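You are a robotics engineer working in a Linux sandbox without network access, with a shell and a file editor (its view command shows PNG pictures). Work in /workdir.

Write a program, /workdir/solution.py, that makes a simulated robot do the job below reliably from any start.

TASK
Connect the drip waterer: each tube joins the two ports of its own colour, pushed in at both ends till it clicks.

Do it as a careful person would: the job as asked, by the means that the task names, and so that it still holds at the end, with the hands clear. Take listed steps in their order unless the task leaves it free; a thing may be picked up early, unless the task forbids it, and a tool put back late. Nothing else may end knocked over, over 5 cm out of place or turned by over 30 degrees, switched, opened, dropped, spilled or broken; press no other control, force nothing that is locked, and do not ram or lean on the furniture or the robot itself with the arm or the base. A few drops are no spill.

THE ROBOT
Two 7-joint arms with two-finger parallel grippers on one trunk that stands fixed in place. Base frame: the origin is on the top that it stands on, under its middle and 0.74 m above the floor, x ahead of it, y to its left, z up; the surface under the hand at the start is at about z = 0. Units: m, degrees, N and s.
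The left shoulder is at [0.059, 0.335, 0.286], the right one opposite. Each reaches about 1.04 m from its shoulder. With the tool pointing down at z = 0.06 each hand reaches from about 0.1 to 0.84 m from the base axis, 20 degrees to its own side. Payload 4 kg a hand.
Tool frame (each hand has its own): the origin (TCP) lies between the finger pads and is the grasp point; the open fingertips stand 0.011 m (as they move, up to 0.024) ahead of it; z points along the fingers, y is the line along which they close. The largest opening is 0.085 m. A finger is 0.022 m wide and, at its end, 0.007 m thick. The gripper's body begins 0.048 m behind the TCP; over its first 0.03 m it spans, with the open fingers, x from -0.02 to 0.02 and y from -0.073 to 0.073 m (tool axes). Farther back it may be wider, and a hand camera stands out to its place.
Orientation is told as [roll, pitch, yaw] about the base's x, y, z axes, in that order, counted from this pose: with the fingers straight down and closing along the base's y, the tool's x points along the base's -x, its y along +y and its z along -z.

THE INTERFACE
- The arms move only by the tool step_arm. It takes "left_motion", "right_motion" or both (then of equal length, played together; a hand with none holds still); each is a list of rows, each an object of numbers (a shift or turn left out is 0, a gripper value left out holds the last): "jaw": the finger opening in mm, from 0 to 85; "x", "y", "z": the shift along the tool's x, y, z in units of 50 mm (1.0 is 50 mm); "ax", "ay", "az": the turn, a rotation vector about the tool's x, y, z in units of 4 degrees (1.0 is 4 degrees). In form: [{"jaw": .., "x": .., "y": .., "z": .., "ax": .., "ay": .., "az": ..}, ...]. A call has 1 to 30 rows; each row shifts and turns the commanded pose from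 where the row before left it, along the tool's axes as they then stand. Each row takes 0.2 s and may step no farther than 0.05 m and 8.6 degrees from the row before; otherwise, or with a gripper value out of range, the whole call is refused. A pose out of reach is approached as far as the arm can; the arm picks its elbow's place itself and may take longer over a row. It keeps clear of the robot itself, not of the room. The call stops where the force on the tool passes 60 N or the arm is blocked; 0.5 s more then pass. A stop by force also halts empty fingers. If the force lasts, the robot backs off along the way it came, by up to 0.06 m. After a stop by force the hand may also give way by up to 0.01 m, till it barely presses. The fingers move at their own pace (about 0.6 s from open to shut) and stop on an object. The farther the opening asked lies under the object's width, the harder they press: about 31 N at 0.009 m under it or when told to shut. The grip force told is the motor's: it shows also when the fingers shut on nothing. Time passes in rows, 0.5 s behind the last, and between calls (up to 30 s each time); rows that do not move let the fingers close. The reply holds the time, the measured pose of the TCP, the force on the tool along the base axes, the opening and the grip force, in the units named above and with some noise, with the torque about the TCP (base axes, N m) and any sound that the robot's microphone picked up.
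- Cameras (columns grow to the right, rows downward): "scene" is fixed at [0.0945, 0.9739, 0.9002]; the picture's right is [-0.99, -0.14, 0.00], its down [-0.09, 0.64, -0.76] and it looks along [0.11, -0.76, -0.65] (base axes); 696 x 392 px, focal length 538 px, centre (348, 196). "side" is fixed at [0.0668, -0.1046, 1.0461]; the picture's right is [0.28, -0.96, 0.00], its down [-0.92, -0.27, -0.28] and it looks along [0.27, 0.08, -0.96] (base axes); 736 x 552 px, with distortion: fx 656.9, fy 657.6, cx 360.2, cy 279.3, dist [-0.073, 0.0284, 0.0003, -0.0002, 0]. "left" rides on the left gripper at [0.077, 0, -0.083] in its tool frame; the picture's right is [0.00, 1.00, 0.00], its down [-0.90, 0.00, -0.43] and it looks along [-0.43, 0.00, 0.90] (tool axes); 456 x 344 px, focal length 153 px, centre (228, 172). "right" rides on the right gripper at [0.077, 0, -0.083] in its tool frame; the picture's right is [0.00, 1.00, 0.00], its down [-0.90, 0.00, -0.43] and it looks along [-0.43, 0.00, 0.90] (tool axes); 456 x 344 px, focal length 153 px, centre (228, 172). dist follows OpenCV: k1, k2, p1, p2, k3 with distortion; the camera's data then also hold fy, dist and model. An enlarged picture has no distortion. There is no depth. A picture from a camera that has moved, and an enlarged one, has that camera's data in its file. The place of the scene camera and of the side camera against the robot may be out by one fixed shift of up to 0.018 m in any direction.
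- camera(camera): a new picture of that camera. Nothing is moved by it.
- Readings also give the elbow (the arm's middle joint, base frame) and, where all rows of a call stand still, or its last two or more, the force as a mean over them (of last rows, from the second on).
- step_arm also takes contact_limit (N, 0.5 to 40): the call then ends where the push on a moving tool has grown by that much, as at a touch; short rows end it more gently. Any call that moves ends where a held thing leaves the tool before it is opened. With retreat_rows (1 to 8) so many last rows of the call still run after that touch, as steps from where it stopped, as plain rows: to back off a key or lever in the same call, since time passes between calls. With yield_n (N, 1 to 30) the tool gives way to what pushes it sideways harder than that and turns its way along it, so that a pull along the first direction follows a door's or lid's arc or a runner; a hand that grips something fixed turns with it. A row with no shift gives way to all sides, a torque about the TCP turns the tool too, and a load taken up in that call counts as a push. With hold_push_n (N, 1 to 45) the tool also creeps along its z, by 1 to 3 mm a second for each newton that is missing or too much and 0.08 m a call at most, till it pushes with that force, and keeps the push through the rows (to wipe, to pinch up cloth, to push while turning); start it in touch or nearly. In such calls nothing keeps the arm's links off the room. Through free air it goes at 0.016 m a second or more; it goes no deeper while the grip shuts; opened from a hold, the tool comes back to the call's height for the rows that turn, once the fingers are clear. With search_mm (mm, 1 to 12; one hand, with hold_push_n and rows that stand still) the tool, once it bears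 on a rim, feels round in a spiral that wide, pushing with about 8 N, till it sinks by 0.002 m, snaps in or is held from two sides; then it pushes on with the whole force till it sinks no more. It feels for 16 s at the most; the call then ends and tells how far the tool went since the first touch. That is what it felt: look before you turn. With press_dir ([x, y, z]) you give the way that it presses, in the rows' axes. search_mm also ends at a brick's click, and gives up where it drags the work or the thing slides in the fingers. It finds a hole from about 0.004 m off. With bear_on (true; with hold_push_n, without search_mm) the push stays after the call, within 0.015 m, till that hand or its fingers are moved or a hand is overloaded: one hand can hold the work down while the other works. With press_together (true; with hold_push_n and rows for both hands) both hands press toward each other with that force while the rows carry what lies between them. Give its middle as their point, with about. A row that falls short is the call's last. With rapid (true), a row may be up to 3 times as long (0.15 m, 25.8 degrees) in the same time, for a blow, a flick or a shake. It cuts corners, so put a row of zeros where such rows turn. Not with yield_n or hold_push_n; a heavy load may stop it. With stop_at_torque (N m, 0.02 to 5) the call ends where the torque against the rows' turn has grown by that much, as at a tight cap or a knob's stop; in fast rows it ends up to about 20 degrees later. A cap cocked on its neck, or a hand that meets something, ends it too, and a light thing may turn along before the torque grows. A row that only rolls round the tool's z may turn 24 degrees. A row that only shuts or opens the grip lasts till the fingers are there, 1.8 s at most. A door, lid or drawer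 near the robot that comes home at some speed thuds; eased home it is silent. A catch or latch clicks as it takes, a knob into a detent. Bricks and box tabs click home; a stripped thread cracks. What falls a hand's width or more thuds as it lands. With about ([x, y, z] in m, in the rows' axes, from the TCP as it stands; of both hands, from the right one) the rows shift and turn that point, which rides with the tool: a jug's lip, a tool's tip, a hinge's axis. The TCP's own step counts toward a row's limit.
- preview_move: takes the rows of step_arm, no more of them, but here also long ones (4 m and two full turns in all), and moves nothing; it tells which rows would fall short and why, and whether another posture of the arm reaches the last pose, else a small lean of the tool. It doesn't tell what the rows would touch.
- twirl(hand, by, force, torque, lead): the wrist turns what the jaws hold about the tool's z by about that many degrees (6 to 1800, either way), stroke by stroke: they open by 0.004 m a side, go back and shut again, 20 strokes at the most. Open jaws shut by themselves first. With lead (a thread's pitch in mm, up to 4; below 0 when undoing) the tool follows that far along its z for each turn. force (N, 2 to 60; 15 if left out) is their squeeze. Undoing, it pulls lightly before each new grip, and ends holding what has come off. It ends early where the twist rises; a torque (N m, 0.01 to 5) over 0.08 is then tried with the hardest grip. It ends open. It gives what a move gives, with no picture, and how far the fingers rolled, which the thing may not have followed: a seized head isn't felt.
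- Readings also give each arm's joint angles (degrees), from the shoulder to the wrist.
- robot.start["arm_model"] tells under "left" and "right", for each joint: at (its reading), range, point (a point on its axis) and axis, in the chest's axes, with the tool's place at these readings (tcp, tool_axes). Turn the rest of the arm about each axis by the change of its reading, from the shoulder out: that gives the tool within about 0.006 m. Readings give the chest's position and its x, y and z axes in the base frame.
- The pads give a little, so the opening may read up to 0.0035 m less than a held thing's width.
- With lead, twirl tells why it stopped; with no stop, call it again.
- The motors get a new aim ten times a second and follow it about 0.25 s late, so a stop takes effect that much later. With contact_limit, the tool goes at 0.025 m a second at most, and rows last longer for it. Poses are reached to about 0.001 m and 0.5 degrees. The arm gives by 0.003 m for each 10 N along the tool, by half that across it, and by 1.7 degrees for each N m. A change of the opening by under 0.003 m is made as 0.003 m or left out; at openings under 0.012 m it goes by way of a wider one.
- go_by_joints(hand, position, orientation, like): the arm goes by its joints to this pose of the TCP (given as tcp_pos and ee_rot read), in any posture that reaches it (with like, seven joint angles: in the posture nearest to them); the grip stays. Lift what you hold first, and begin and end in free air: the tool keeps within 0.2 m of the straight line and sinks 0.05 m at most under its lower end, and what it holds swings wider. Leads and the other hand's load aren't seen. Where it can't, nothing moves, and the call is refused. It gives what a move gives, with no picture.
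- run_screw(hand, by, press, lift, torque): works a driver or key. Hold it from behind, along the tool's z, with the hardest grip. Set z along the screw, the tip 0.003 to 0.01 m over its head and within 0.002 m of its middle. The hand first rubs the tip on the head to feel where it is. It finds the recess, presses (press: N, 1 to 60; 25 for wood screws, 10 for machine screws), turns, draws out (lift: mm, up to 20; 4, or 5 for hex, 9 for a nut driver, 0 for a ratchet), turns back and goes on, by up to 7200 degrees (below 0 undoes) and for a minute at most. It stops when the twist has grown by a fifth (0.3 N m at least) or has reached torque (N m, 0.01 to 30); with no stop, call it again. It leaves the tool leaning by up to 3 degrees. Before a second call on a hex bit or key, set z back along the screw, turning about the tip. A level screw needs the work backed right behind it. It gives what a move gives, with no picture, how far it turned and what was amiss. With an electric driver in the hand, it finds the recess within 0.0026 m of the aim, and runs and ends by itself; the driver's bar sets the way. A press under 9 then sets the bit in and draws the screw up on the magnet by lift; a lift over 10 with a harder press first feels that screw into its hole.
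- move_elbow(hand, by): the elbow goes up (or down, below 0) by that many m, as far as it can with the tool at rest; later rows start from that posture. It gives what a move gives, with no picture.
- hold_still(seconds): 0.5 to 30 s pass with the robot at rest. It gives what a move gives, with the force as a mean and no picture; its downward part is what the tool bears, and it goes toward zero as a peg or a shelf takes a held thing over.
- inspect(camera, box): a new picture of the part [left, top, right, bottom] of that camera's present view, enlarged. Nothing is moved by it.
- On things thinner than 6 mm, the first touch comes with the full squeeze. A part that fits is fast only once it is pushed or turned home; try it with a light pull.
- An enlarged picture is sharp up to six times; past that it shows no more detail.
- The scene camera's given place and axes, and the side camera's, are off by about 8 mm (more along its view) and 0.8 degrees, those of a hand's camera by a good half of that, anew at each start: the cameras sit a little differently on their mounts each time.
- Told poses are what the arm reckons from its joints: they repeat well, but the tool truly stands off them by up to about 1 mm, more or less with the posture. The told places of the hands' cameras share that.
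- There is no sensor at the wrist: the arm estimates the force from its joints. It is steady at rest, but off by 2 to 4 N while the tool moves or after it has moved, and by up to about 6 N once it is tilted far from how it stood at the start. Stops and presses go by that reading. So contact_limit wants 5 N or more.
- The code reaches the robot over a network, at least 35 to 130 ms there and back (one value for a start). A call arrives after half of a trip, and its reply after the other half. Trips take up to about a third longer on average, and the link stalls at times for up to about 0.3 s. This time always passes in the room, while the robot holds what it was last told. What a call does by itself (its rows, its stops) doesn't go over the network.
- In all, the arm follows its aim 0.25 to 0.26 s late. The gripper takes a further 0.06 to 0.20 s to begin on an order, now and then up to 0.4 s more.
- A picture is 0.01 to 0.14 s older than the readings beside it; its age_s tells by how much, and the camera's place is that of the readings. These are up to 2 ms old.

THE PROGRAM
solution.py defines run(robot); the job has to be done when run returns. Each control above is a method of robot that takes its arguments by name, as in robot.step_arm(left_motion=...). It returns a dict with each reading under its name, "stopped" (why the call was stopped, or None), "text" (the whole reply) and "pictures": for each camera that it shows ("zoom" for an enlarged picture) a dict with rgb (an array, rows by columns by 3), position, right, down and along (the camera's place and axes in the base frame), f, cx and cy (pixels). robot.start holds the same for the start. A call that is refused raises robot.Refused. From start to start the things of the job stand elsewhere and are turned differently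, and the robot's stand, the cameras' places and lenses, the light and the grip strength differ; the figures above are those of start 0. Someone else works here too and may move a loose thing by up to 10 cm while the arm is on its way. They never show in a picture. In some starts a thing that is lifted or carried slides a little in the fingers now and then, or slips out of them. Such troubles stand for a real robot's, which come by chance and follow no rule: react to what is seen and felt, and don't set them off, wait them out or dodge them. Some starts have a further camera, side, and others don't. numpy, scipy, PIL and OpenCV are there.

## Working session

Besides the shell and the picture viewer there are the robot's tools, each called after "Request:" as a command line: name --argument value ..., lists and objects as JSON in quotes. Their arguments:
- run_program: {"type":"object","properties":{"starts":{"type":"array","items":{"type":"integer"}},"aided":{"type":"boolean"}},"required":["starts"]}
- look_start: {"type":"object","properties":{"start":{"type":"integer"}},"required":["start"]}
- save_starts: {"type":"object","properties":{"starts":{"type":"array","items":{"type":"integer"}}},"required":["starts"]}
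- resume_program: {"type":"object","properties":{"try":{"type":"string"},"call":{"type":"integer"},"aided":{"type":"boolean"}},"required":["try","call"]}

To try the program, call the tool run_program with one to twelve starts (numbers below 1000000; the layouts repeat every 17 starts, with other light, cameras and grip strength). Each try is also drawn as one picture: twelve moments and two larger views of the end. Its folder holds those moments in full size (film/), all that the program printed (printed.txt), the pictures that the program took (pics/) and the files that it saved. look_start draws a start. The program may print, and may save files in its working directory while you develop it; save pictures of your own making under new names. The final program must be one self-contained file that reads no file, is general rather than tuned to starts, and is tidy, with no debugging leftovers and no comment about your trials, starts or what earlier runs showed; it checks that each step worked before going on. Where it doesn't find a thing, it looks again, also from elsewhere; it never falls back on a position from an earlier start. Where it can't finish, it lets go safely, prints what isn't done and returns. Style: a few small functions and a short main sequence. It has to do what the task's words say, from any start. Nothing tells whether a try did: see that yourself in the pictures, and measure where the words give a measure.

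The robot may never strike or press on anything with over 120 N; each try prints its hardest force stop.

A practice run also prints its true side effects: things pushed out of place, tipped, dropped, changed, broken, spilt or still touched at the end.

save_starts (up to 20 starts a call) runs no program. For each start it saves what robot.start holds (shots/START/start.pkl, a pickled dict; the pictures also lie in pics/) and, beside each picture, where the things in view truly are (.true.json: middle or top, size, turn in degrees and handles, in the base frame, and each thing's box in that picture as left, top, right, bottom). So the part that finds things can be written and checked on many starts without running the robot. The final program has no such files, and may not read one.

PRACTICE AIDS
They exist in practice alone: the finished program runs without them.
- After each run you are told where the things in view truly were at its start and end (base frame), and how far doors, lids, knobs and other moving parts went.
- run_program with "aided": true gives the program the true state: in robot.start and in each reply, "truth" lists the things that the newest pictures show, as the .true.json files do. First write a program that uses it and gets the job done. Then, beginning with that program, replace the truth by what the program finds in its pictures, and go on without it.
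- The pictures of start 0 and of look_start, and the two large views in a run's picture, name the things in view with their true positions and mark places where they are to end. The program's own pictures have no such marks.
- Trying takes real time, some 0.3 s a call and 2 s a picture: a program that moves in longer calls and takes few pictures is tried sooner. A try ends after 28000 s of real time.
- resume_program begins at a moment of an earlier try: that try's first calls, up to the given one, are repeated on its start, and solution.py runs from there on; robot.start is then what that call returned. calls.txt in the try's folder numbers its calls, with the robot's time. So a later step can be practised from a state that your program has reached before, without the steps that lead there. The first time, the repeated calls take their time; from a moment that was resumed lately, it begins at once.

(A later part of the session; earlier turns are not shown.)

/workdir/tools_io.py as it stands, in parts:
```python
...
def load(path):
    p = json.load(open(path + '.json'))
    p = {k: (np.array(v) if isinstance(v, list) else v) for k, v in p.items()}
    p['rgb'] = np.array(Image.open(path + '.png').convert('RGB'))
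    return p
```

```bash
cd /workdir && ls && cat core.py
```

```text
core.py
core2.py
lib0.py
main_t.py
mont.py
pics
runs
shots
solution.py
start0
t_cal.py
t_col.py
t_dim.py
t_ring.py
tmp
tools_geo.py
tools_io.py
tools_kin.py
tools_montage.py
import cv2
import numpy as np
from scipy import ndimage
from scipy.optimize import least_squares, minimize
from scipy.spatial.transform import Rotation

UP = np.array([0.0, 0.0, 1.0])
FINGERS_DOWN = np.diag([-1.0, 1.0, -1.0])
HUES = {"red": (0, 12), "yellow": (48, 11), "green": (131, 25), "blue": (223, 16), "white": None}
RING_OUTER, RING_INNER, PORT_HEIGHT = 0.0147, 0.0059, 0.036


class Setback(Exception):
    """A step did not work; it may be tried again."""


def heading(yaw):
    return np.array([np.cos(np.radians(yaw)), np.sin(np.radians(yaw)), 0.0])


def attitude(yaw, tilt, roll=0.0):
    """Tool axes for a hand that faces along yaw, leans back by tilt and rolls about that heading."""
    return Rotation.from_euler("yxz", [-tilt, roll, yaw], degrees=True).as_matrix() @ FINGERS_DOWN


class View:
    """A hand camera's picture, with its pose corrected for how the camera sits on its mount."""

    def __init__(self, picture, mount):
        self.picture = picture
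        self.rgb = picture["rgb"]
        told = np.column_stack([picture["right"], picture["down"], picture["along"]])
        self.origin = picture["position"] + told @ mount[:3]
        self.axes = (Rotation.from_matrix(told) * Rotation.from_rotvec(mount[3:])).as_matrix()
        self.f, self.centre = picture["f"], np.array([picture["cx"], picture["cy"]])

    def project(self, points):
        local = (points - self.origin) @ self.axes
        return self.centre + self.f * local[..., :2] / np.maximum(local[..., 2:], 1e-3)

    def rays(self, pixels):
        flat = (pixels - self.centre) / self.f
        return np.concatenate([flat, np.ones_like(flat[..., :1])], -1) @ self.axes.T

    def onto(self, pixels, point, normal):
        rays = self.rays(pixels)
        return self.origin + rays * ((point - self.origin) @ normal / (rays @ normal))[..., None]

    def sample(self, image, points):
        """Values of an image of this view at points in the room; zero outside the picture."""
        pixels = (self.project(points) - 0.5).astype(np.float32)
        flat = pixels.reshape(len(pixels), -1, 2)
        values = cv2.remap(image.astype(np.float32), flat, None, cv2.INTER_LINEAR)
        return values.reshape(pixels.shape[:-1] + image.shape[2:])

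    def tint(self, colour):
        """How much each pixel looks like this colour, from 0 to 1."""
        smooth = cv2.GaussianBlur(self.rgb.astype(np.float32) / 255, (0, 0), 0.7)
        hue, saturation, value = cv2.split(cv2.cvtColor(smooth, cv2.COLOR_RGB2HSV))
        if HUES[colour] is None:
            return ramp(saturation, 0.30, 0.18) * ramp(value, 0.25, 0.40)
        middle, width = HUES[colour]
        off = np.abs((hue - middle + 180) % 360 - 180)
        return ramp(off, width + 3, width - 3) * ramp(saturation, 0.25, 0.42) * ramp(value, 0.06, 0.12)


def ramp(x, zero, one):
    return np.clip((x - zero) / (one - zero), 0, 1)


def ring(centre, yaw, radii, count=48):
    """Points on circles about a port: count by radii by 3."""
    angles = np.linspace(0, 2 * np.pi, count, endpoint=False)[:, None]
    spokes = np.cos(angles) * heading(yaw + 90) + np.sin(angles) * UP
    return centre + spokes[:, None] * np.asarray(radii)[:, None]


def spot_ring(view, colour, near, reach, yaws=(-25, 0, 25)):
    """The likeliest place (score, centre, yaw) of a ring of this colour within reach of a point."""
    tint = view.tint(colour)
    grey = view.rgb.max(2).astype(np.float32)
    steps = np.arange(-reach, reach + 1e-6, 0.002)
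    grid = np.stack(np.meshgrid(near[0] + steps, near[1] + steps, [PORT_HEIGHT]), -1).reshape(-1, 3)
    grid = grid[view.sample(cv2.dilate(tint, np.ones((41, 41))), grid[:, None])[:, 0] > 0.5]
    best = (0.0, None, None)
    for yaw in yaws if len(grid) else ():
        points = grid[:, None, None] + ring(np.zeros(3), yaw, [0.002, 0.0085, 0.012, 0.0175], 12)
        t, g = view.sample(tint, points), view.sample(grey, points)
        band = t[..., 1:3].mean((1, 2))
        if colour == "white":
            level = np.median(g[..., 1:3], (1, 2))[:, None, None] + 1
            t = t * ramp(g / level, 0.7, 0.9)
        score = band * (1 - t[..., 0].mean(1)) * (1 - t[..., 3].mean(1))
        k = score.argmax()
        if score[k] > best[0]:
            best = (score[k], grid[k], yaw)
    return best


def ring_edges(view, centre, yaw):
    """Pixels on the outer and inner rim of a port's ring, and the radius that each should have."""
    paint = np.median(view.sample(view.rgb, ring(centre, yaw, [0.009, 0.011])), (0, 1))
    pixels, radii = [], []
    for radius, span in ((RING_OUTER, 0.0035), (RING_INNER, -0.002)):
        points = ring(centre, yaw, radius + np.linspace(-span, span, 41))
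        change = np.linalg.norm(view.sample(view.rgb, points) - paint, axis=-1)
        slope = ndimage.gaussian_filter1d(change, 2.5, axis=1, order=1)
        k = slope.argmax(1)
        sound = (k > 2) & (k < 38) & (change[:, 0] < 0.3 * np.linalg.norm(paint)) & (slope.max(1) > 0.8)
        pixels.append(view.project(points[np.arange(len(k)), k])[sound])
        radii.append(np.full(sound.sum(), radius))
    return np.concatenate(pixels), np.concatenate(radii)


def ring_misfit(view, edges, centre, yaw):
    pixels, radii = edges
    return (np.linalg.norm(view.onto(pixels, centre, heading(yaw)) - centre, axis=1) - radii) * 1000


def fit_ring(view, centre, yaw, free_z=False):
    for _ in range(3):
        edges = ring_edges(view, centre, yaw)
        if len(edges[1]) < 20:
            return None
        z0 = centre[2]
        fit = least_squares(lambda x: np.r_[ring_misfit(view, edges, x[:3], x[3]), (x[2] - z0) * (0 if free_z else 1e5)],
                            [*centre, yaw], loss="soft_l1", f_scale=0.2, x_scale=[0.001] * 3 + [3])
        centre, yaw = fit.x[:3], fit.x[3]
    return centre, yaw, (np.abs(fit.fun) < 0.4).sum() / 96


def fit_mount(pictures, mount=np.zeros(6)):
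    """How a camera sits on its mount, from pictures of the pump's rings taken from several sides."""
    seen, centres = [], {}
    for picture in pictures:
        view = View(picture, mount)
        middle = view.onto(np.array(view.rgb.shape[1::-1]) / 2, PORT_HEIGHT * UP, UP)
        for colour in HUES:
            score, centre, _ = spot_ring(view, colour, middle, 0.12, yaws=(0,))
            found = fit_ring(view, centre, 0.0, True) if score > 0.5 else None
            if found and found[2] > 0.6:
                seen.append((picture, colour, ring_edges(view, *found[:2])))
                centres.setdefault(colour, found[0])
    names = list(centres)

    def misfit(x):
        views = {id(p): View(p, x[:6]) for p in pictures}
        rings = dict(zip(names, x[7:].reshape(-1, 3)))
        return np.concatenate([ring_misfit(views[id(p)], e, rings[c], x[6]) for p, c, e in seen] + [x[:3] * 100, x[3:6] * 50])

    start = np.r_[mount, 0.0, np.ravel([centres[c] for c in names])]
    fit = least_squares(misfit, start, loss="soft_l1", f_scale=0.3, x_scale=np.r_[[0.001] * 3, [0.005] * 3, 1, [0.001] * 3 * len(names)])
    return fit.x[:6], dict(zip(names, fit.x[7:].reshape(-1, 3))), fit.x[6], len(seen), np.median(np.abs(fit.fun))


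class Arm:
    """One arm with its hand and camera."""

    def __init__(self, robot, name):
        self.robot, self.name, self.side = robot, name, 1 if name == "left" else -1
        self.model = {key: np.array(value) for key, value in robot.start["arm_model"][name].items()}
        self.chest = np.array(robot.start["chest position"])
        self.mount = np.zeros(6)
        self.read(robot.start)
        self.lean = np.array([robot.start[name + "_ee_rot"][2], 0.0, 0.0])

    def read(self, reply):
        self.reply = reply
        self.place = np.array(reply[self.name + "_tcp_pos"])
        self.axes = Rotation.from_euler("xyz", reply[self.name + "_ee_rot"], degrees=True).as_matrix() @ FINGERS_DOWN
        self.joints = np.array(reply[self.name + "_joint angles"])
        self.force = np.array(reply[self.name + "_force"])
        self.opening = reply[self.name + "_opening"]
        return reply

    def forward(self, joints):
        """The tool's place and axes and the elbow's place at these joint angles."""
        model, turn, shift = self.model, np.eye(3), self.chest
        turns = Rotation.from_rotvec(model["axis"] * (joints - model["at"])[:, None], degrees=True).as_matrix()
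        for k, (point, own) in enumerate(zip(model["point"], turns)):
            if k == 3:
                elbow = turn @ point + shift
            shift, turn = shift + turn @ (point - own @ point), turn @ own
        return turn @ model["tcp"] + shift, turn @ model["tool_axes"].T, elbow

    def posture(self, place, lean, seed):
        """Joint angles for a pose, with the elbow in and the wrist well bent and off its stop."""
        axes = attitude(*lean)

        def cost(q):
            p, a, elbow = self.forward(q)
            return np.r_[(p - place) * 1000, (a - axes).ravel() * 200, self.strain(q, elbow) * 0.5, (q[2] + 15) * 0.005]

        fit = least_squares(cost, seed, x_scale=10.0, xtol=1e-4, ftol=1e-4, max_nfev=60)
        return fit.x, np.abs(fit.fun[:12]).max() + self.strain(fit.x, self.forward(fit.x)[2]).max()

    def strain(self, q, elbow):
        """How near a posture is to each of its bounds: 0 is at ease, 1 is as far as it should go."""
        outward = (elbow[1] * self.side - (0.40 if self.side > 0 else 0.355)) / 0.035
        return np.maximum(0, [(45 - q[5]) / 22, (q[5] - 95) / 15, (abs(q[6]) - 135) / 23, (q[3] - 130) / 11, outward])

    def fly(self, place, lean):
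        """Go through free air along a straight line, in postures of this program's choosing."""
        here, start, joints = self.place, self.lean, self.joints
        place, lean = np.array(place, float), np.array(lean, float)
        count = int(max(np.linalg.norm(place - here) / 0.13, np.abs(lean - start).max() / 50)) + 1
        for share in np.arange(1, count + 1) / count:
            aim, self.lean = here + (place - here) * share, start + (lean - start) * share
            joints, strain = self.posture(aim, self.lean, joints)
            angles = Rotation.from_matrix(attitude(*self.lean) @ FINGERS_DOWN).as_euler("xyz", degrees=True)
            self.read(self.robot.go_by_joints(hand=self.name, position=aim.tolist(), orientation=angles.tolist(), like=joints.tolist()))
            if strain > 1 or self.reply["stopped"]: print('   fly', self.name, aim.round(3), self.lean, 'strain %.2f' % strain, joints.round(), self.joints, self.reply["stopped"])

    def glide(self, shift, axes=None, pace=0.02, jaw=None, **options):
        """Shift the tool in a straight line, by at most pace a row, and turn it to the given axes."""
        turn = np.zeros(3) if axes is None else Rotation.from_matrix(self.axes.T @ axes).as_rotvec()
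        count = min(30, int(max(np.linalg.norm(shift) / pace, np.degrees(np.linalg.norm(turn)) / 6)) + 1)
        rows = []
        for k in range(count):
            now = self.axes @ Rotation.from_rotvec(turn * k / count).as_matrix()
            values = np.r_[now.T @ shift / 0.05, np.degrees(turn) / 4] / count
            rows.append(dict(zip(("x", "y", "z", "ax", "ay", "az"), values.tolist())))
        if jaw is not None:
            rows[0]["jaw"] = jaw
        return self.rows(rows, **options)

    def rows(self, rows, **options):
        return self.read(self.robot.step_arm(**{self.name + "_motion": rows}, **options))

    def grip(self, jaw):
        return self.rows([{"jaw": jaw}, {}])

    def rest(self, seconds=0.6):
        return self.read(self.robot.hold_still(seconds=seconds))

    def look(self, point, zoom):
        """An enlarged picture about a point in the room."""
        local = self.axes.T @ (point - self.place) - [0.077, 0, -0.083]
        depth = max(local @ [-0.43, 0, 0.903], 0.01)
        half = np.array([228, 172]) / zoom
        middle = np.clip([228, 172] + 153 * np.array([local[1], local @ [-0.903, 0, -0.43]]) / depth, half, [456, 344] - half)
        box = [int(round(v)) for v in (*(middle - half), *(middle + half))]
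        return View(self.robot.inspect(camera=self.name, box=box)["pictures"]["zoom"], self.mount)
```

```bash
cd /workdir && cat core2.py main_t.py && sed -n '/^def do/,$p' runs/006_start0/solution.py
```

```text
def barrel(*sections):
    """Corners of an eight-sided body along x, from (x, half width) sections."""
    angles = np.radians(np.arange(22.5, 360, 45))
    return np.array([[x, r * 1.082 * np.cos(a), r * 1.082 * np.sin(a)] for x, r in sections for a in angles])


BODY = barrel((-0.012, 0.0065), (-0.011, 0.0075), (0.011, 0.0075), (0.012, 0.0065))
BOOT = barrel((-0.020, 0.0037), (-0.012, 0.0046))
STEM = barrel((0.012, 0.0028), (0.022, 0.0028), (0.023, 0.002))
TAIL = barrel((-0.040, 0.008), (-0.020, 0.0037))
LYING = 0.0075


def coupler_axes(yaw, pitch=0.0):
    return Rotation.from_euler("yz", [-pitch, yaw], degrees=True).as_matrix()


def coupler_match(view, tint, centre, axes):
    """How well a coupler at this pose explains the picture: (outline, stem), each from 0 to 1."""
    shapes = [view.project(centre + part @ axes.T) - 0.5 for part in (BODY, BOOT, STEM, TAIL)]
    halo = int(0.003 * view.f / max((centre - view.origin) @ view.axes[:, 2], 0.05)) + 1
    low = np.floor(np.vstack(shapes[:3]).min(0)).astype(int) - halo - 1
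    high = np.ceil(np.vstack(shapes[:3]).max(0)).astype(int) + halo + 2
    if low.min() < 0 or high[0] > tint.shape[1] or high[1] > tint.shape[0]:
        return 0.0, 0.0
    window = np.s_[low[1]:high[1], low[0]:high[0]]
    patch, grey = tint[window], view.rgb[window].max(2)
    scale = max(1, 160 // max(patch.shape))
    masks = []
    for shape in shapes:
        mask = np.zeros((patch.shape[0] * scale, patch.shape[1] * scale), np.uint8)
        corners = np.round((((shape - low) + 0.5) * scale - 0.5) * 16).astype(np.int32)
        cv2.fillConvexPoly(mask, cv2.convexHull(corners), 255, cv2.LINE_AA, 4)
        masks.append(cv2.resize(mask, patch.shape[::-1], interpolation=cv2.INTER_AREA) / np.float32(255))
    solid = np.maximum(masks[0], masks[1])
    around = np.clip(cv2.dilate(solid, np.ones((2 * halo + 1,) * 2)) - np.maximum(solid, masks[3]), 0, 1)
    outline = (patch * solid).sum() / (solid.sum() + (patch * around).sum())
    stem = np.clip(masks[2] - solid, 0, 1)
    level = (grey * solid).sum() / solid.sum()
    dark = (1 - patch) * ramp(grey / (level + 1), 0.75, 0.45)
    return outline, (dark * stem).sum() / (stem.sum() + 1)


def fit_coupler(view, tint, pose, start, steps):
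    """The parameters near start whose pose(parameters) matches best, and that match."""
    def loss(x):
        outline, stem = coupler_match(view, tint, *pose(x))
        return -outline - 0.1 * stem
    start = np.array(start, float)
    simplex = np.vstack([start, start + np.diag(steps)])
    best = minimize(loss, start, method="Nelder-Mead", options={"initial_simplex": simplex, "fatol": 2e-4, "xatol": 9, "maxfev": 300}).x
    return best, coupler_match(view, tint, *pose(best))


def lying(x):
    return np.array([x[0], x[1], LYING]), coupler_axes(x[2])


def spot_couplers(view, colour, low=(0.06, -0.5), high=(0.62, 0.5)):
    """The couplers of this colour that lie on the table in a picture: (score, centre, yaw) each."""
    tint = view.tint(colour)
    grid = np.stack(np.meshgrid(np.arange(low[0], high[0], 0.001), np.arange(low[1], high[1], 0.001), [LYING]), -1)[:, :, 0]
    plan = view.sample(tint, grid)
    depth = ndimage.distance_transform_edt(ndimage.binary_closing(plan > 0.5, iterations=1))
    labels, count = ndimage.label(depth > 5)
    found = []
    for k, box in enumerate(ndimage.find_objects(labels), 1):
        core = labels[box] == k
        if depth[box][core].max() > 17 or max(core.shape) > 60:
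            continue
        middle = np.average(grid[box][core], 0, (depth[box][core] - 5) ** 2)
        tries = [(sum(coupler_match(view, tint, middle, coupler_axes(yaw))), yaw) for yaw in range(0, 360, 15)]
        x, (outline, stem) = fit_coupler(view, tint, lying, [*middle[:2], max(tries)[1]], [0.002, 0.002, 8])
        found.append((outline, stem, lying(x)[0], (x[2] + 180) % 360 - 180))
    return found


def panorama(arm):
    whole = np.zeros((688, 1368, 3), np.uint8)
    for top in (0, 114):
        for left in (0, 152, 304):
            tile = arm.robot.inspect(camera=arm.name, box=[left, top, left + 152, top + 115])["pictures"]["zoom"]
            scale = 459 / tile["f"]
            shift = np.array([684, 516]) - 0.5 - scale * (np.array([tile["cx"], tile["cy"]]) - 0.5)
            cv2.warpAffine(tile["rgb"], np.c_[np.eye(2) * scale, shift], whole.shape[1::-1], whole, borderMode=cv2.BORDER_TRANSPARENT)
    return {**tile, "rgb": whole, "f": 459.0, "cx": 684.0, "cy": 516.0}


def run(robot):
    import pickle, time
    t0 = time.time()
    np.set_printoptions(precision=4, suppress=True, linewidth=200)
    L, R = Arm(robot, "left"), Arm(robot, "right")
    def home(a):
        a.fly([0.42, 0.36 * a.side, 0.38], [45 * a.side, 0, 0])
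    home(R)
    out = {}
    for a in (L, R):
        a.fly([0.28, 0.03 * a.side, 0.38], [0, 12, 0]); a.rest(0.8)
        print(a.joints, a.reply[a.name + '_elbow'])
        out[a.name, 'pano'] = panorama(a)
        C = np.array([0.48, -0.055, 0.036]); pics = []
        for yaw, tilt, back, up in [(0,15,0.12,0.14),(-30,15,0.11,0.11),(0,0,0.07,0.12),(30,15,0.11,0.11),(0,35,0.08,0.07)]:
            a.fly(C - back*heading(yaw) + up*UP, [yaw, tilt, 0]); a.rest(0.8)
            pics.append(a.look(C, 2.4).picture)
        out[a.name, 'cal'] = pics
        a.fly([0.36, -0.05, 0.2], [0, 10, 0])
        a.grip(15); a.rest(0.5)
        out[a.name, 'fingers'] = a.look(a.place, 6).picture, a.place, a.axes, a.opening
        home(a)
    pickle.dump(out, open('data.pkl', 'wb'))
    print('real', time.time() - t0)
```

```bash
cd /workdir && grep -n "def " runs/006_start0/solution.py; sed -n '/def run(robot)/,$p' runs/006_start0/solution.py; cat tools_montage.py tools_io.py tools_geo.py mont.py; cat shots/1/pics/*left*.true.json | head -c 3000; nproc; free -g
```

```text
17:def heading(yaw):
21:def attitude(yaw, tilt, roll=0.0):
29:    def __init__(self, picture, mount):
37:    def project(self, points):
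41:    def rays(self, pixels):
45:    def onto(self, pixels, point, normal):
49:    def sample(self, image, points):
56:    def tint(self, colour):
67:def ramp(x, zero, one):
71:def ring(centre, yaw, radii, count=48):
78:def spot_ring(view, colour, near, reach, yaws=(-25, 0, 25)):
100:def ring_edges(view, centre, yaw):
115:def ring_misfit(view, edges, centre, yaw):
120:def fit_ring(view, centre, yaw, free_z=False):
132:def fit_mount(pictures, mount=np.zeros(6)):
146:    def misfit(x):
159:    def __init__(self, robot, name):
167:    def read(self, reply):
176:    def forward(self, joints):
186:    def posture(self, place, lean, seed):
190:        def cost(q):
197:    def strain(self, q, elbow):
202:    def fly(self, place, lean):
214:    def glide(self, shift, axes=None, pace=0.02, jaw=None, **options):
227:    def rows(self, rows, **options):
230:    def grip(self, jaw):
233:    def rest(self, seconds=0.6):
236:    def look(self, point, zoom):
246:def barrel(*sections):
259:def coupler_axes(yaw, pitch=0.0):
263:def coupler_match(view, tint, centre, axes):
289:def fit_coupler(view, tint, pose, start, steps):
291:    def loss(x):
300:def lying(x):
304:def spot_couplers(view, colour, low=(0.06, -0.5), high=(0.62, 0.5)):
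323:def run(robot):
327:    def home(a):
340:    def find(a, colour, pick):
350:    def do(a, colour, port, pyaw, tilt, roll, err=(0, 0)):
def run(robot):
    import pickle
    np.set_printoptions(precision=4, suppress=True, linewidth=200)
    L, R = Arm(robot, "left"), Arm(robot, "right")
    def home(a):
        a.fly([0.42, 0.36 * a.side, 0.38], [45 * a.side, 0, 0])
    home(L); home(R)
    ports = {}
    for a in (L, R):
        C = np.array([0.48, -0.055, 0.036]); pics = []
        for yaw, tilt, back, up in [(0,15,0.12,0.12),(-35,15,0.10,0.08),(0,0,0.07,0.11),(35,15,0.10,0.08),(0,35,0.07,0.06)]:
            a.fly(C - back*heading(yaw) + up*UP, [yaw, tilt, 0]); a.rest(1.0)
            pics.append(a.look(C, 2.4).picture)
        a.mount, ports[a.name], yaw, n, res = fit_mount(pics)
        print(a.name, a.mount, ports[a.name], yaw, n, res)
        a.fly([0.36, -0.05, 0.2], [0, 10, 0]); home(a)

    def find(a, colour, pick):
        a.fly([0.30, 0.08 * a.side, 0.28], [0, 10, 0])
        a.rest(0.5)
        out = []
        for box in ([0,0,228,172],[228,0,456,172],[114,0,342,172],[0,100,228,272],[228,100,456,272],[114,100,342,272]):
            v = View(robot.inspect(camera=a.name, box=box)["pictures"]["zoom"], a.mount)
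            out += [c for c in spot_couplers(v, colour) if c[0] > 0.6]
        print(colour, out)
        return max([c for c in out if c[1] > 0.4], key=lambda c: pick(c))

    def do(a, colour, port, pyaw, tilt, roll, err=(0, 0)):
        _, _, c, yaw = find(a, colour, lambda c: c[2][1] * a.side)
        if yaw * a.side < -60: yaw += 360 * a.side
        ct, st = np.cos(np.radians(tilt)), np.sin(np.radians(tilt))
        a.fly(c + 0.13 * UP, [yaw, tilt, 0]); a.grip(35)
        a.fly(c + 0.07 * UP - 0.01 * heading(yaw), [yaw, tilt, 0]); a.rest(0.6)
        v = a.look(c, 5)
        x, m = fit_coupler(v, v.tint(colour), lying, [c[0], c[1], yaw], [0.003, 0.003, 5])
        print('close', x, m)
        c, yaw = lying(x)[0], x[2]
        z = 0.024 * ct + 0.011 * st + 0.0015
        A = attitude(yaw, tilt)
        tcp = c - 0.002 * heading(yaw) - A[:, 2] * (z - LYING) / ct
        a.glide(tcp + 0.02 * UP - a.place, A); a.rest(0.5)
        a.glide(tcp - a.place, A, pace=0.005, contact_limit=8); print('down', a.place - tcp, a.force, a.reply['stopped'])
        a.grip(0); print('grip', a.opening, a.reply[a.name + '_grasp_force'], a.force)
        a.lean = np.array([yaw, tilt, 0])
        hold = a.axes.T @ (c - a.place)
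        a.look(c, 5)
        a.glide(0.06 * UP); a.rest(0.5)
        a.look(a.place + a.axes @ hold, 5)
        B = attitude(pyaw, tilt, roll)
        seat = port - 0.012 * heading(pyaw) - B @ hold + err[0] * heading(pyaw + 90) + err[1] * UP
        a.fly(seat - 0.05 * heading(pyaw) + 0.03 * UP, [pyaw, tilt, roll]); a.rest(0.5)
        a.look(a.place + a.axes @ hold + 0.02 * heading(pyaw), 4)
        a.fly(seat - 0.02 * heading(pyaw), [pyaw, tilt, roll]); a.rest(0.8)
        a.glide(seat - 0.016 * heading(pyaw) - a.place, B); a.rest(0.8)
        print('before', a.place - seat, a.force, a.joints)
        a.look(port, 5)
        for k in range(10):
            r = a.glide(0.002 * heading(pyaw), contact_limit=25)
            print('  push', a.place - seat, a.force, r['stopped'], {k: v for k, v in r.items() if 'sound' in k or 'hear' in k})
            if r['stopped'] or 'click' in r['text']: print([l for l in r['text'].split('\n') if not l.startswith(('left', 'right', 'chest'))]); break
        a.look(port, 5)
        a.grip(26)
        a.glide(0.05 * UP - 0.03 * heading(pyaw)); a.rest(0.5)
        a.look(port, 4)
        a.fly(a.place + 0.12 * UP - 0.03 * heading(pyaw), a.lean)
        home(a)
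        robot.camera(camera='side')
    do(L, 'white', np.array([0.506, 0.149, 0.036]), -7.7, 28, 0)
    do(R, 'white', ports['right']['white'], 0, 15, 0)
    do(R, 'blue', ports['right']['blue'], 0, 15, 0)
    do(L, 'blue', np.array([0.4811, 0.2668, 0.036]), 12, 15, 15)
import sys, pickle, numpy as np, cv2
from PIL import Image
def montage(imgs, cols, out, scale=1.0):
    h=max(i.shape[0] for i in imgs); w=max(i.shape[1] for i in imgs)
    rows=(len(imgs)+cols-1)//cols
    M=np.zeros((rows*h,cols*w,3),np.uint8)
    for k,i in enumerate(imgs):
        M[(k//cols)*h:(k//cols)*h+i.shape[0],(k%cols)*w:(k%cols)*w+i.shape[1]]=i
    if scale!=1: M=cv2.resize(M,None,fx=scale,fy=scale,interpolation=cv2.INTER_CUBIC if scale>1 else cv2.INTER_AREA)
    Image.fromarray(M).save(out)
import json, numpy as np
from PIL import Image
def load(path):
    p = json.load(open(path + '.json'))
    p = {k: (np.array(v) if isinstance(v, list) else v) for k, v in p.items()}
    p['rgb'] = np.array(Image.open(path + '.png').convert('RGB'))
    return p
import numpy as np, cv2
def proj(p, P):
    d = np.asarray(P) - p['position']
    x, y, z = d @ p['right'], d @ p['down'], d @ p['along']
    x, y = x/z, y/z
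    if 'dist' in p:
        k1,k2,p1,p2,k3 = p['dist']; r2 = x*x+y*y; g = 1+k1*r2+k2*r2*r2+k3*r2**3
        x, y = x*g+2*p1*x*y+p2*(r2+2*x*x), y*g+p1*(r2+2*y*y)+2*p2*x*y
    u = np.stack([p['cx']+p['f']*x, p['cy']+p.get('fy',p['f'])*y], -1)
    u[z<0] = -1000
    return u
def top(p, z=0, x=(0.8,-0.1), y=(0.65,-0.65), res=0.003):
    X, Y = np.meshgrid(np.arange(x[0],x[1],-res), np.arange(y[0],y[1],-res), indexing='ij')
    u = proj(p, np.stack([X,Y,np.full_like(X,z)],-1)).astype(np.float32)
    return cv2.remap(p['rgb'], u[...,0]-0.5, u[...,1]-0.5, cv2.INTER_LINEAR)
import sys, glob
from tools_montage import *
d, cols, scale = sys.argv[1], int(sys.argv[2]), float(sys.argv[3])
L=[]
for n in sys.argv[4:]:
    f=[g for g in sorted(glob.glob(f'{d}/pics/{int(n):03d}_*.png'))][0]
    i=np.array(Image.open(f).convert('RGB')); cv2.putText(i,n,(5,20),0,0.6,(255,255,0),2); L.append(i)
montage(L,cols,'tmp/a.png',scale)
{"time_s": 0.0, "things": [{"name": "red tube", "centre": [0.222, -0.002, 0.003], "corners": [[0.22, 0.258, 0.007], [0.223, -0.262, 0.007], [0.223, -0.262, 0.007], [0.22, 0.258, 0.007]], "top_z": 0.007, "box": [71, 64, 286, 78]}, {"name": "red coupler", "centre": [0.22, 0.277, 0.007], "size": [0.015, 0.015, 0.043], "yaw": -2.0, "tilt": 90, "foot_top_z": [0.0, 0.015], "box": [286, 66, 304, 74]}, {"name": "red coupler", "centre": [0.224, -0.282, 0.007], "size": [0.015, 0.015, 0.043], "yaw": -2.0, "tilt": 90, "foot_top_z": [0.0, 0.015], "box": [53, 68, 74, 76]}, {"name": "blue tube", "centre": [0.314, 0.079, 0.005], "corners": [[0.286, 0.305, 0.007], [0.398, -0.126, 0.009], [0.398, -0.126, 0.009], [0.286, 0.305, 0.007]], "top_z": 0.009, "box": [143, 99, 301, 144]}, {"name": "blue coupler", "centre": [0.286, 0.325, 0.007], "size": [0.015, 0.015, 0.043], "yaw": -9.0, "tilt":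 90, "foot_top_z": [0.0, 0.015], "box": [300, 98, 317, 104]}, {"name": "blue coupler", "centre": [0.412, -0.14, 0.008], "size": [0.015, 0.015, 0.043], "yaw": 134.0, "tilt": 86, "foot_top_z": [-0.001, 0.017], "box": [136, 142, 145, 153]}, {"name": "green tube", "centre": [0.305, -0.12, 0.004], "corners": [[0.278, -0.282, 0.007], [0.278, -0.282, 0.007], [0.333, 0.043, 0.007], [0.333, 0.043, 0.007]], "top_z": 0.007, "box": [73, 96, 200, 120]}, {"name": "green coupler", "centre": [0.336, 0.062, 0.007], "size": [0.015, 0.015, 0.043], "yaw": -7.0, "tilt": 90, "foot_top_z": [0.0, 0.015], "box": [199, 117, 216, 124]}, {"name": "green coupler", "centre": [0.275, -0.302, 0.007], "size": [0.015, 0.015, 0.043], "yaw": -9.0, "tilt": 90, "foot_top_z": [0.0, 0.015], "box": [55, 92, 74, 100]}, {"name": "yellow tube", "centre": [0.359, -0.189, 0.004], "corners": [[0.35, -0.324, 0.007], [0.35, -0.324, 0.007], [0.368, -0.054, 0.007], [0.368, -0.054, 0.007]], "top_z": 0.007, "box": [69, 124, 166, 134]}, {"name": "yellow coupler", "centre": [0.369, -0.035, 0.007], "size": [0.015, 0.015, 0.043], "yaw": -17.0, "tilt": 90, "foot_top_z": [0.0, 0.015], "box": [166, 130, 182, 136]}, {"name": "yellow coupler", "centre": [0.348, -0.343, 0.007], "size": [0.015, 0.015, 0.043], "yaw": -7.0, "tilt": 90, "foot_top_z": [0.0, 0.015], "box": [53, 122, 70, 129]}, {"name": "white tube", "centre": [0.368, 0.257, 0.004], "corners": [[0.359, 0.382, 0.007], [0.376, 0.133, 0.007], [0.376, 0.133, 0.007], [0.359, 0.382, 0.007]], "top_z": 0.007, "box": [234, 129, 323, 137]}, {"name": "white coupler", "centre": [0.357, 0.401, 0.007], "size": [0.015, 0.015, 0.043], "yaw": 3.0, "tilt": 90, "foot_top_z": [0.0, 0.015], "box": [322, 126, 339, 132]}, {"name": "white coupler", "centre": [0.378, 0.113, 0.007], "size": [0.015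, 0.015, 0.043], "yaw": 3.0, "tilt": 90, "foot_top_z": [0.0, 0.015], "box": [219, 133, 234, 139]}, {"name": "silver dragon planter", "centre": [0.499, -0.298, 0.077], "size": [0.16, 0.13, 0.153], "yaw": -107.0, "tilt": 0, "foot_top_z": [0.0, 0.153], "box": [26, 148, 125, 211]}]}2
               total        used        free      shared  buff/cache   available
Mem:               3           0           3           0           0           3
Swap:              0           0           0
```

```bash
cd /workdir && cat > t_pano.py <<'E'
import pickle, cv2, numpy as np
ims=[]
for s in (1,2,3,4,7,8):
    d=pickle.load(open(f'runs/007_start{s}/data.pkl','rb'))
    cv2.imwrite(f'tmp/pano{s}.png', np.vstack([d['left','pano']['rgb'], d['right','pano']['rgb']])[...,::-1])
E
python3 t_pano.py
```

```text
(no output)
```

View /workdir/tmp/pano2.png

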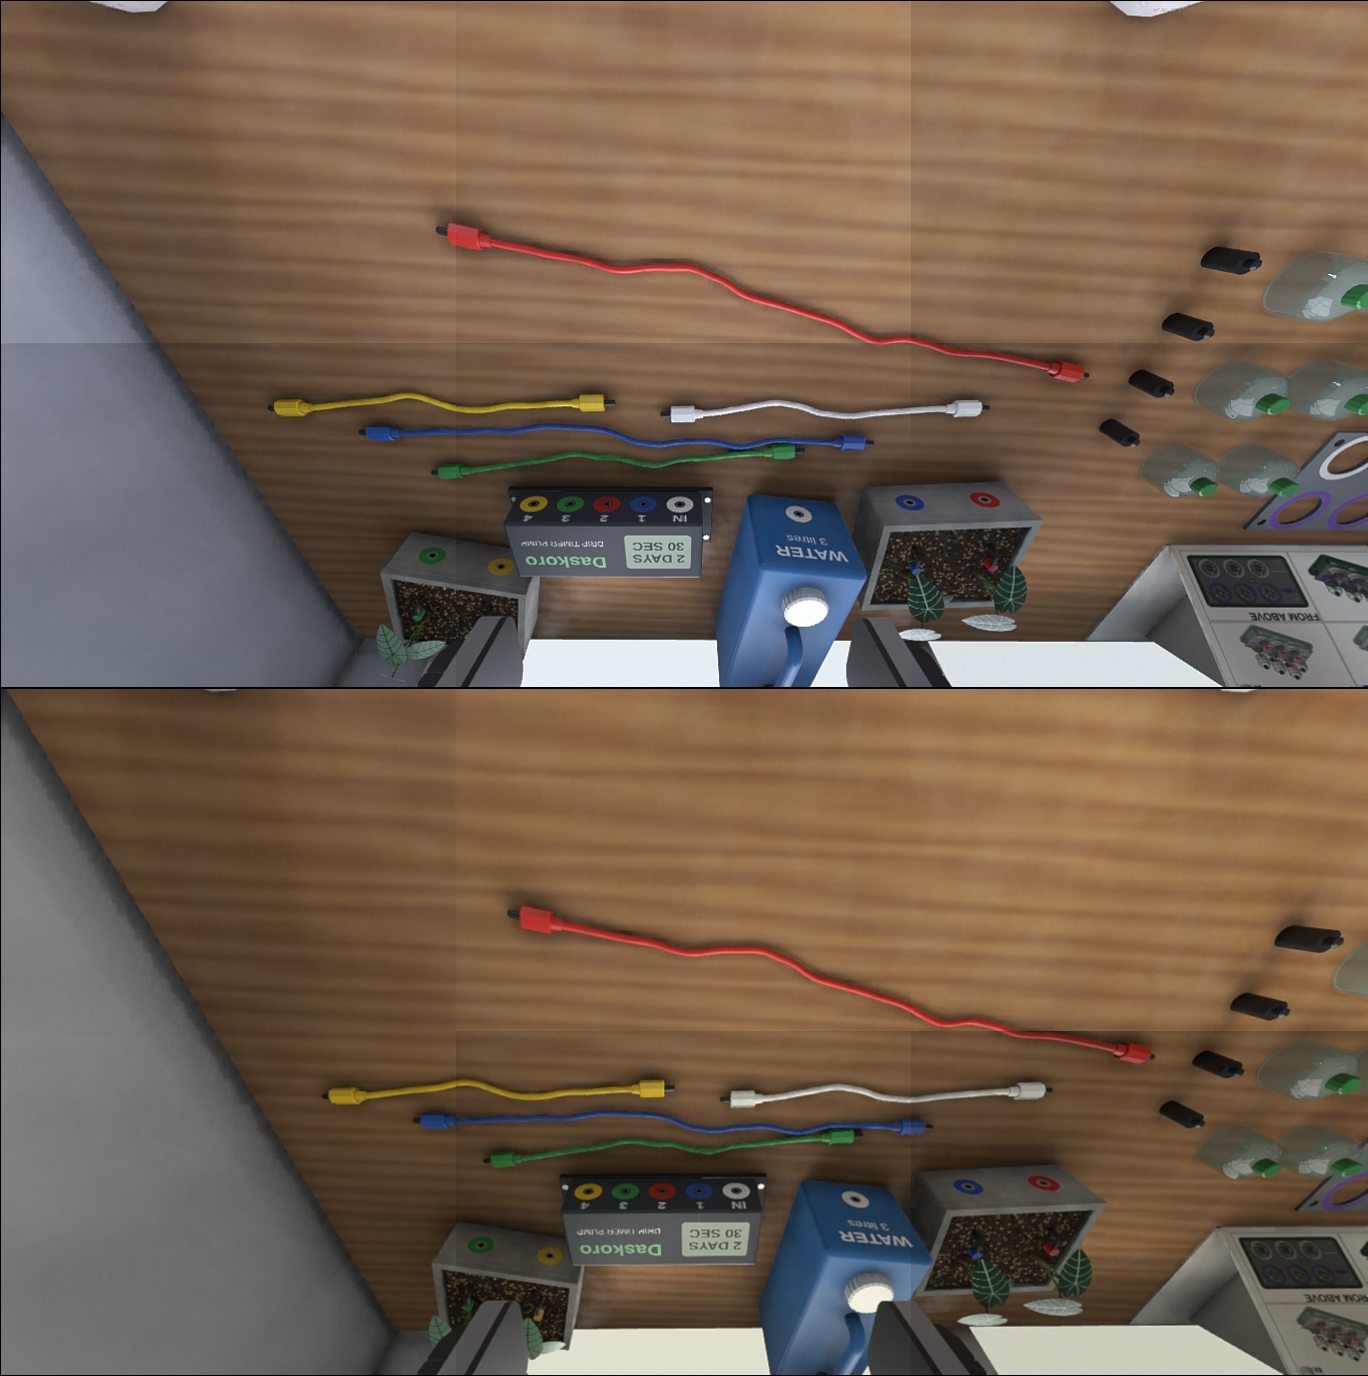

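```bash
cd /workdir && cat > t_pano.py <<'E'
import pickle, cv2, numpy as np
ims=[]
for s in (1,3,4,7,8):
    d=pickle.load(open(f'runs/007_start{s}/data.pkl','rb'))
    ims.append(d['left','pano']['rgb'][170:660,150:1250][::-1,::-1])
cv2.imwrite('tmp/a.png', np.vstack(ims[:3])[...,::-1])
cv2.imwrite('tmp/b.png', np.vstack(ims[3:])[...,::-1])
f=[]
for s in (1,3,4):
    d=pickle.load(open(f'runs/007_start{s}/data.pkl','rb'))
    f.append(np.vstack([d[h,'fingers'][0]['rgb'] for h in ('left','right')]))
cv2.imwrite('tmp/c.png', np.hstack(f)[...,::-1])
E
python3 t_pano.py
```

```text
(no output)
```

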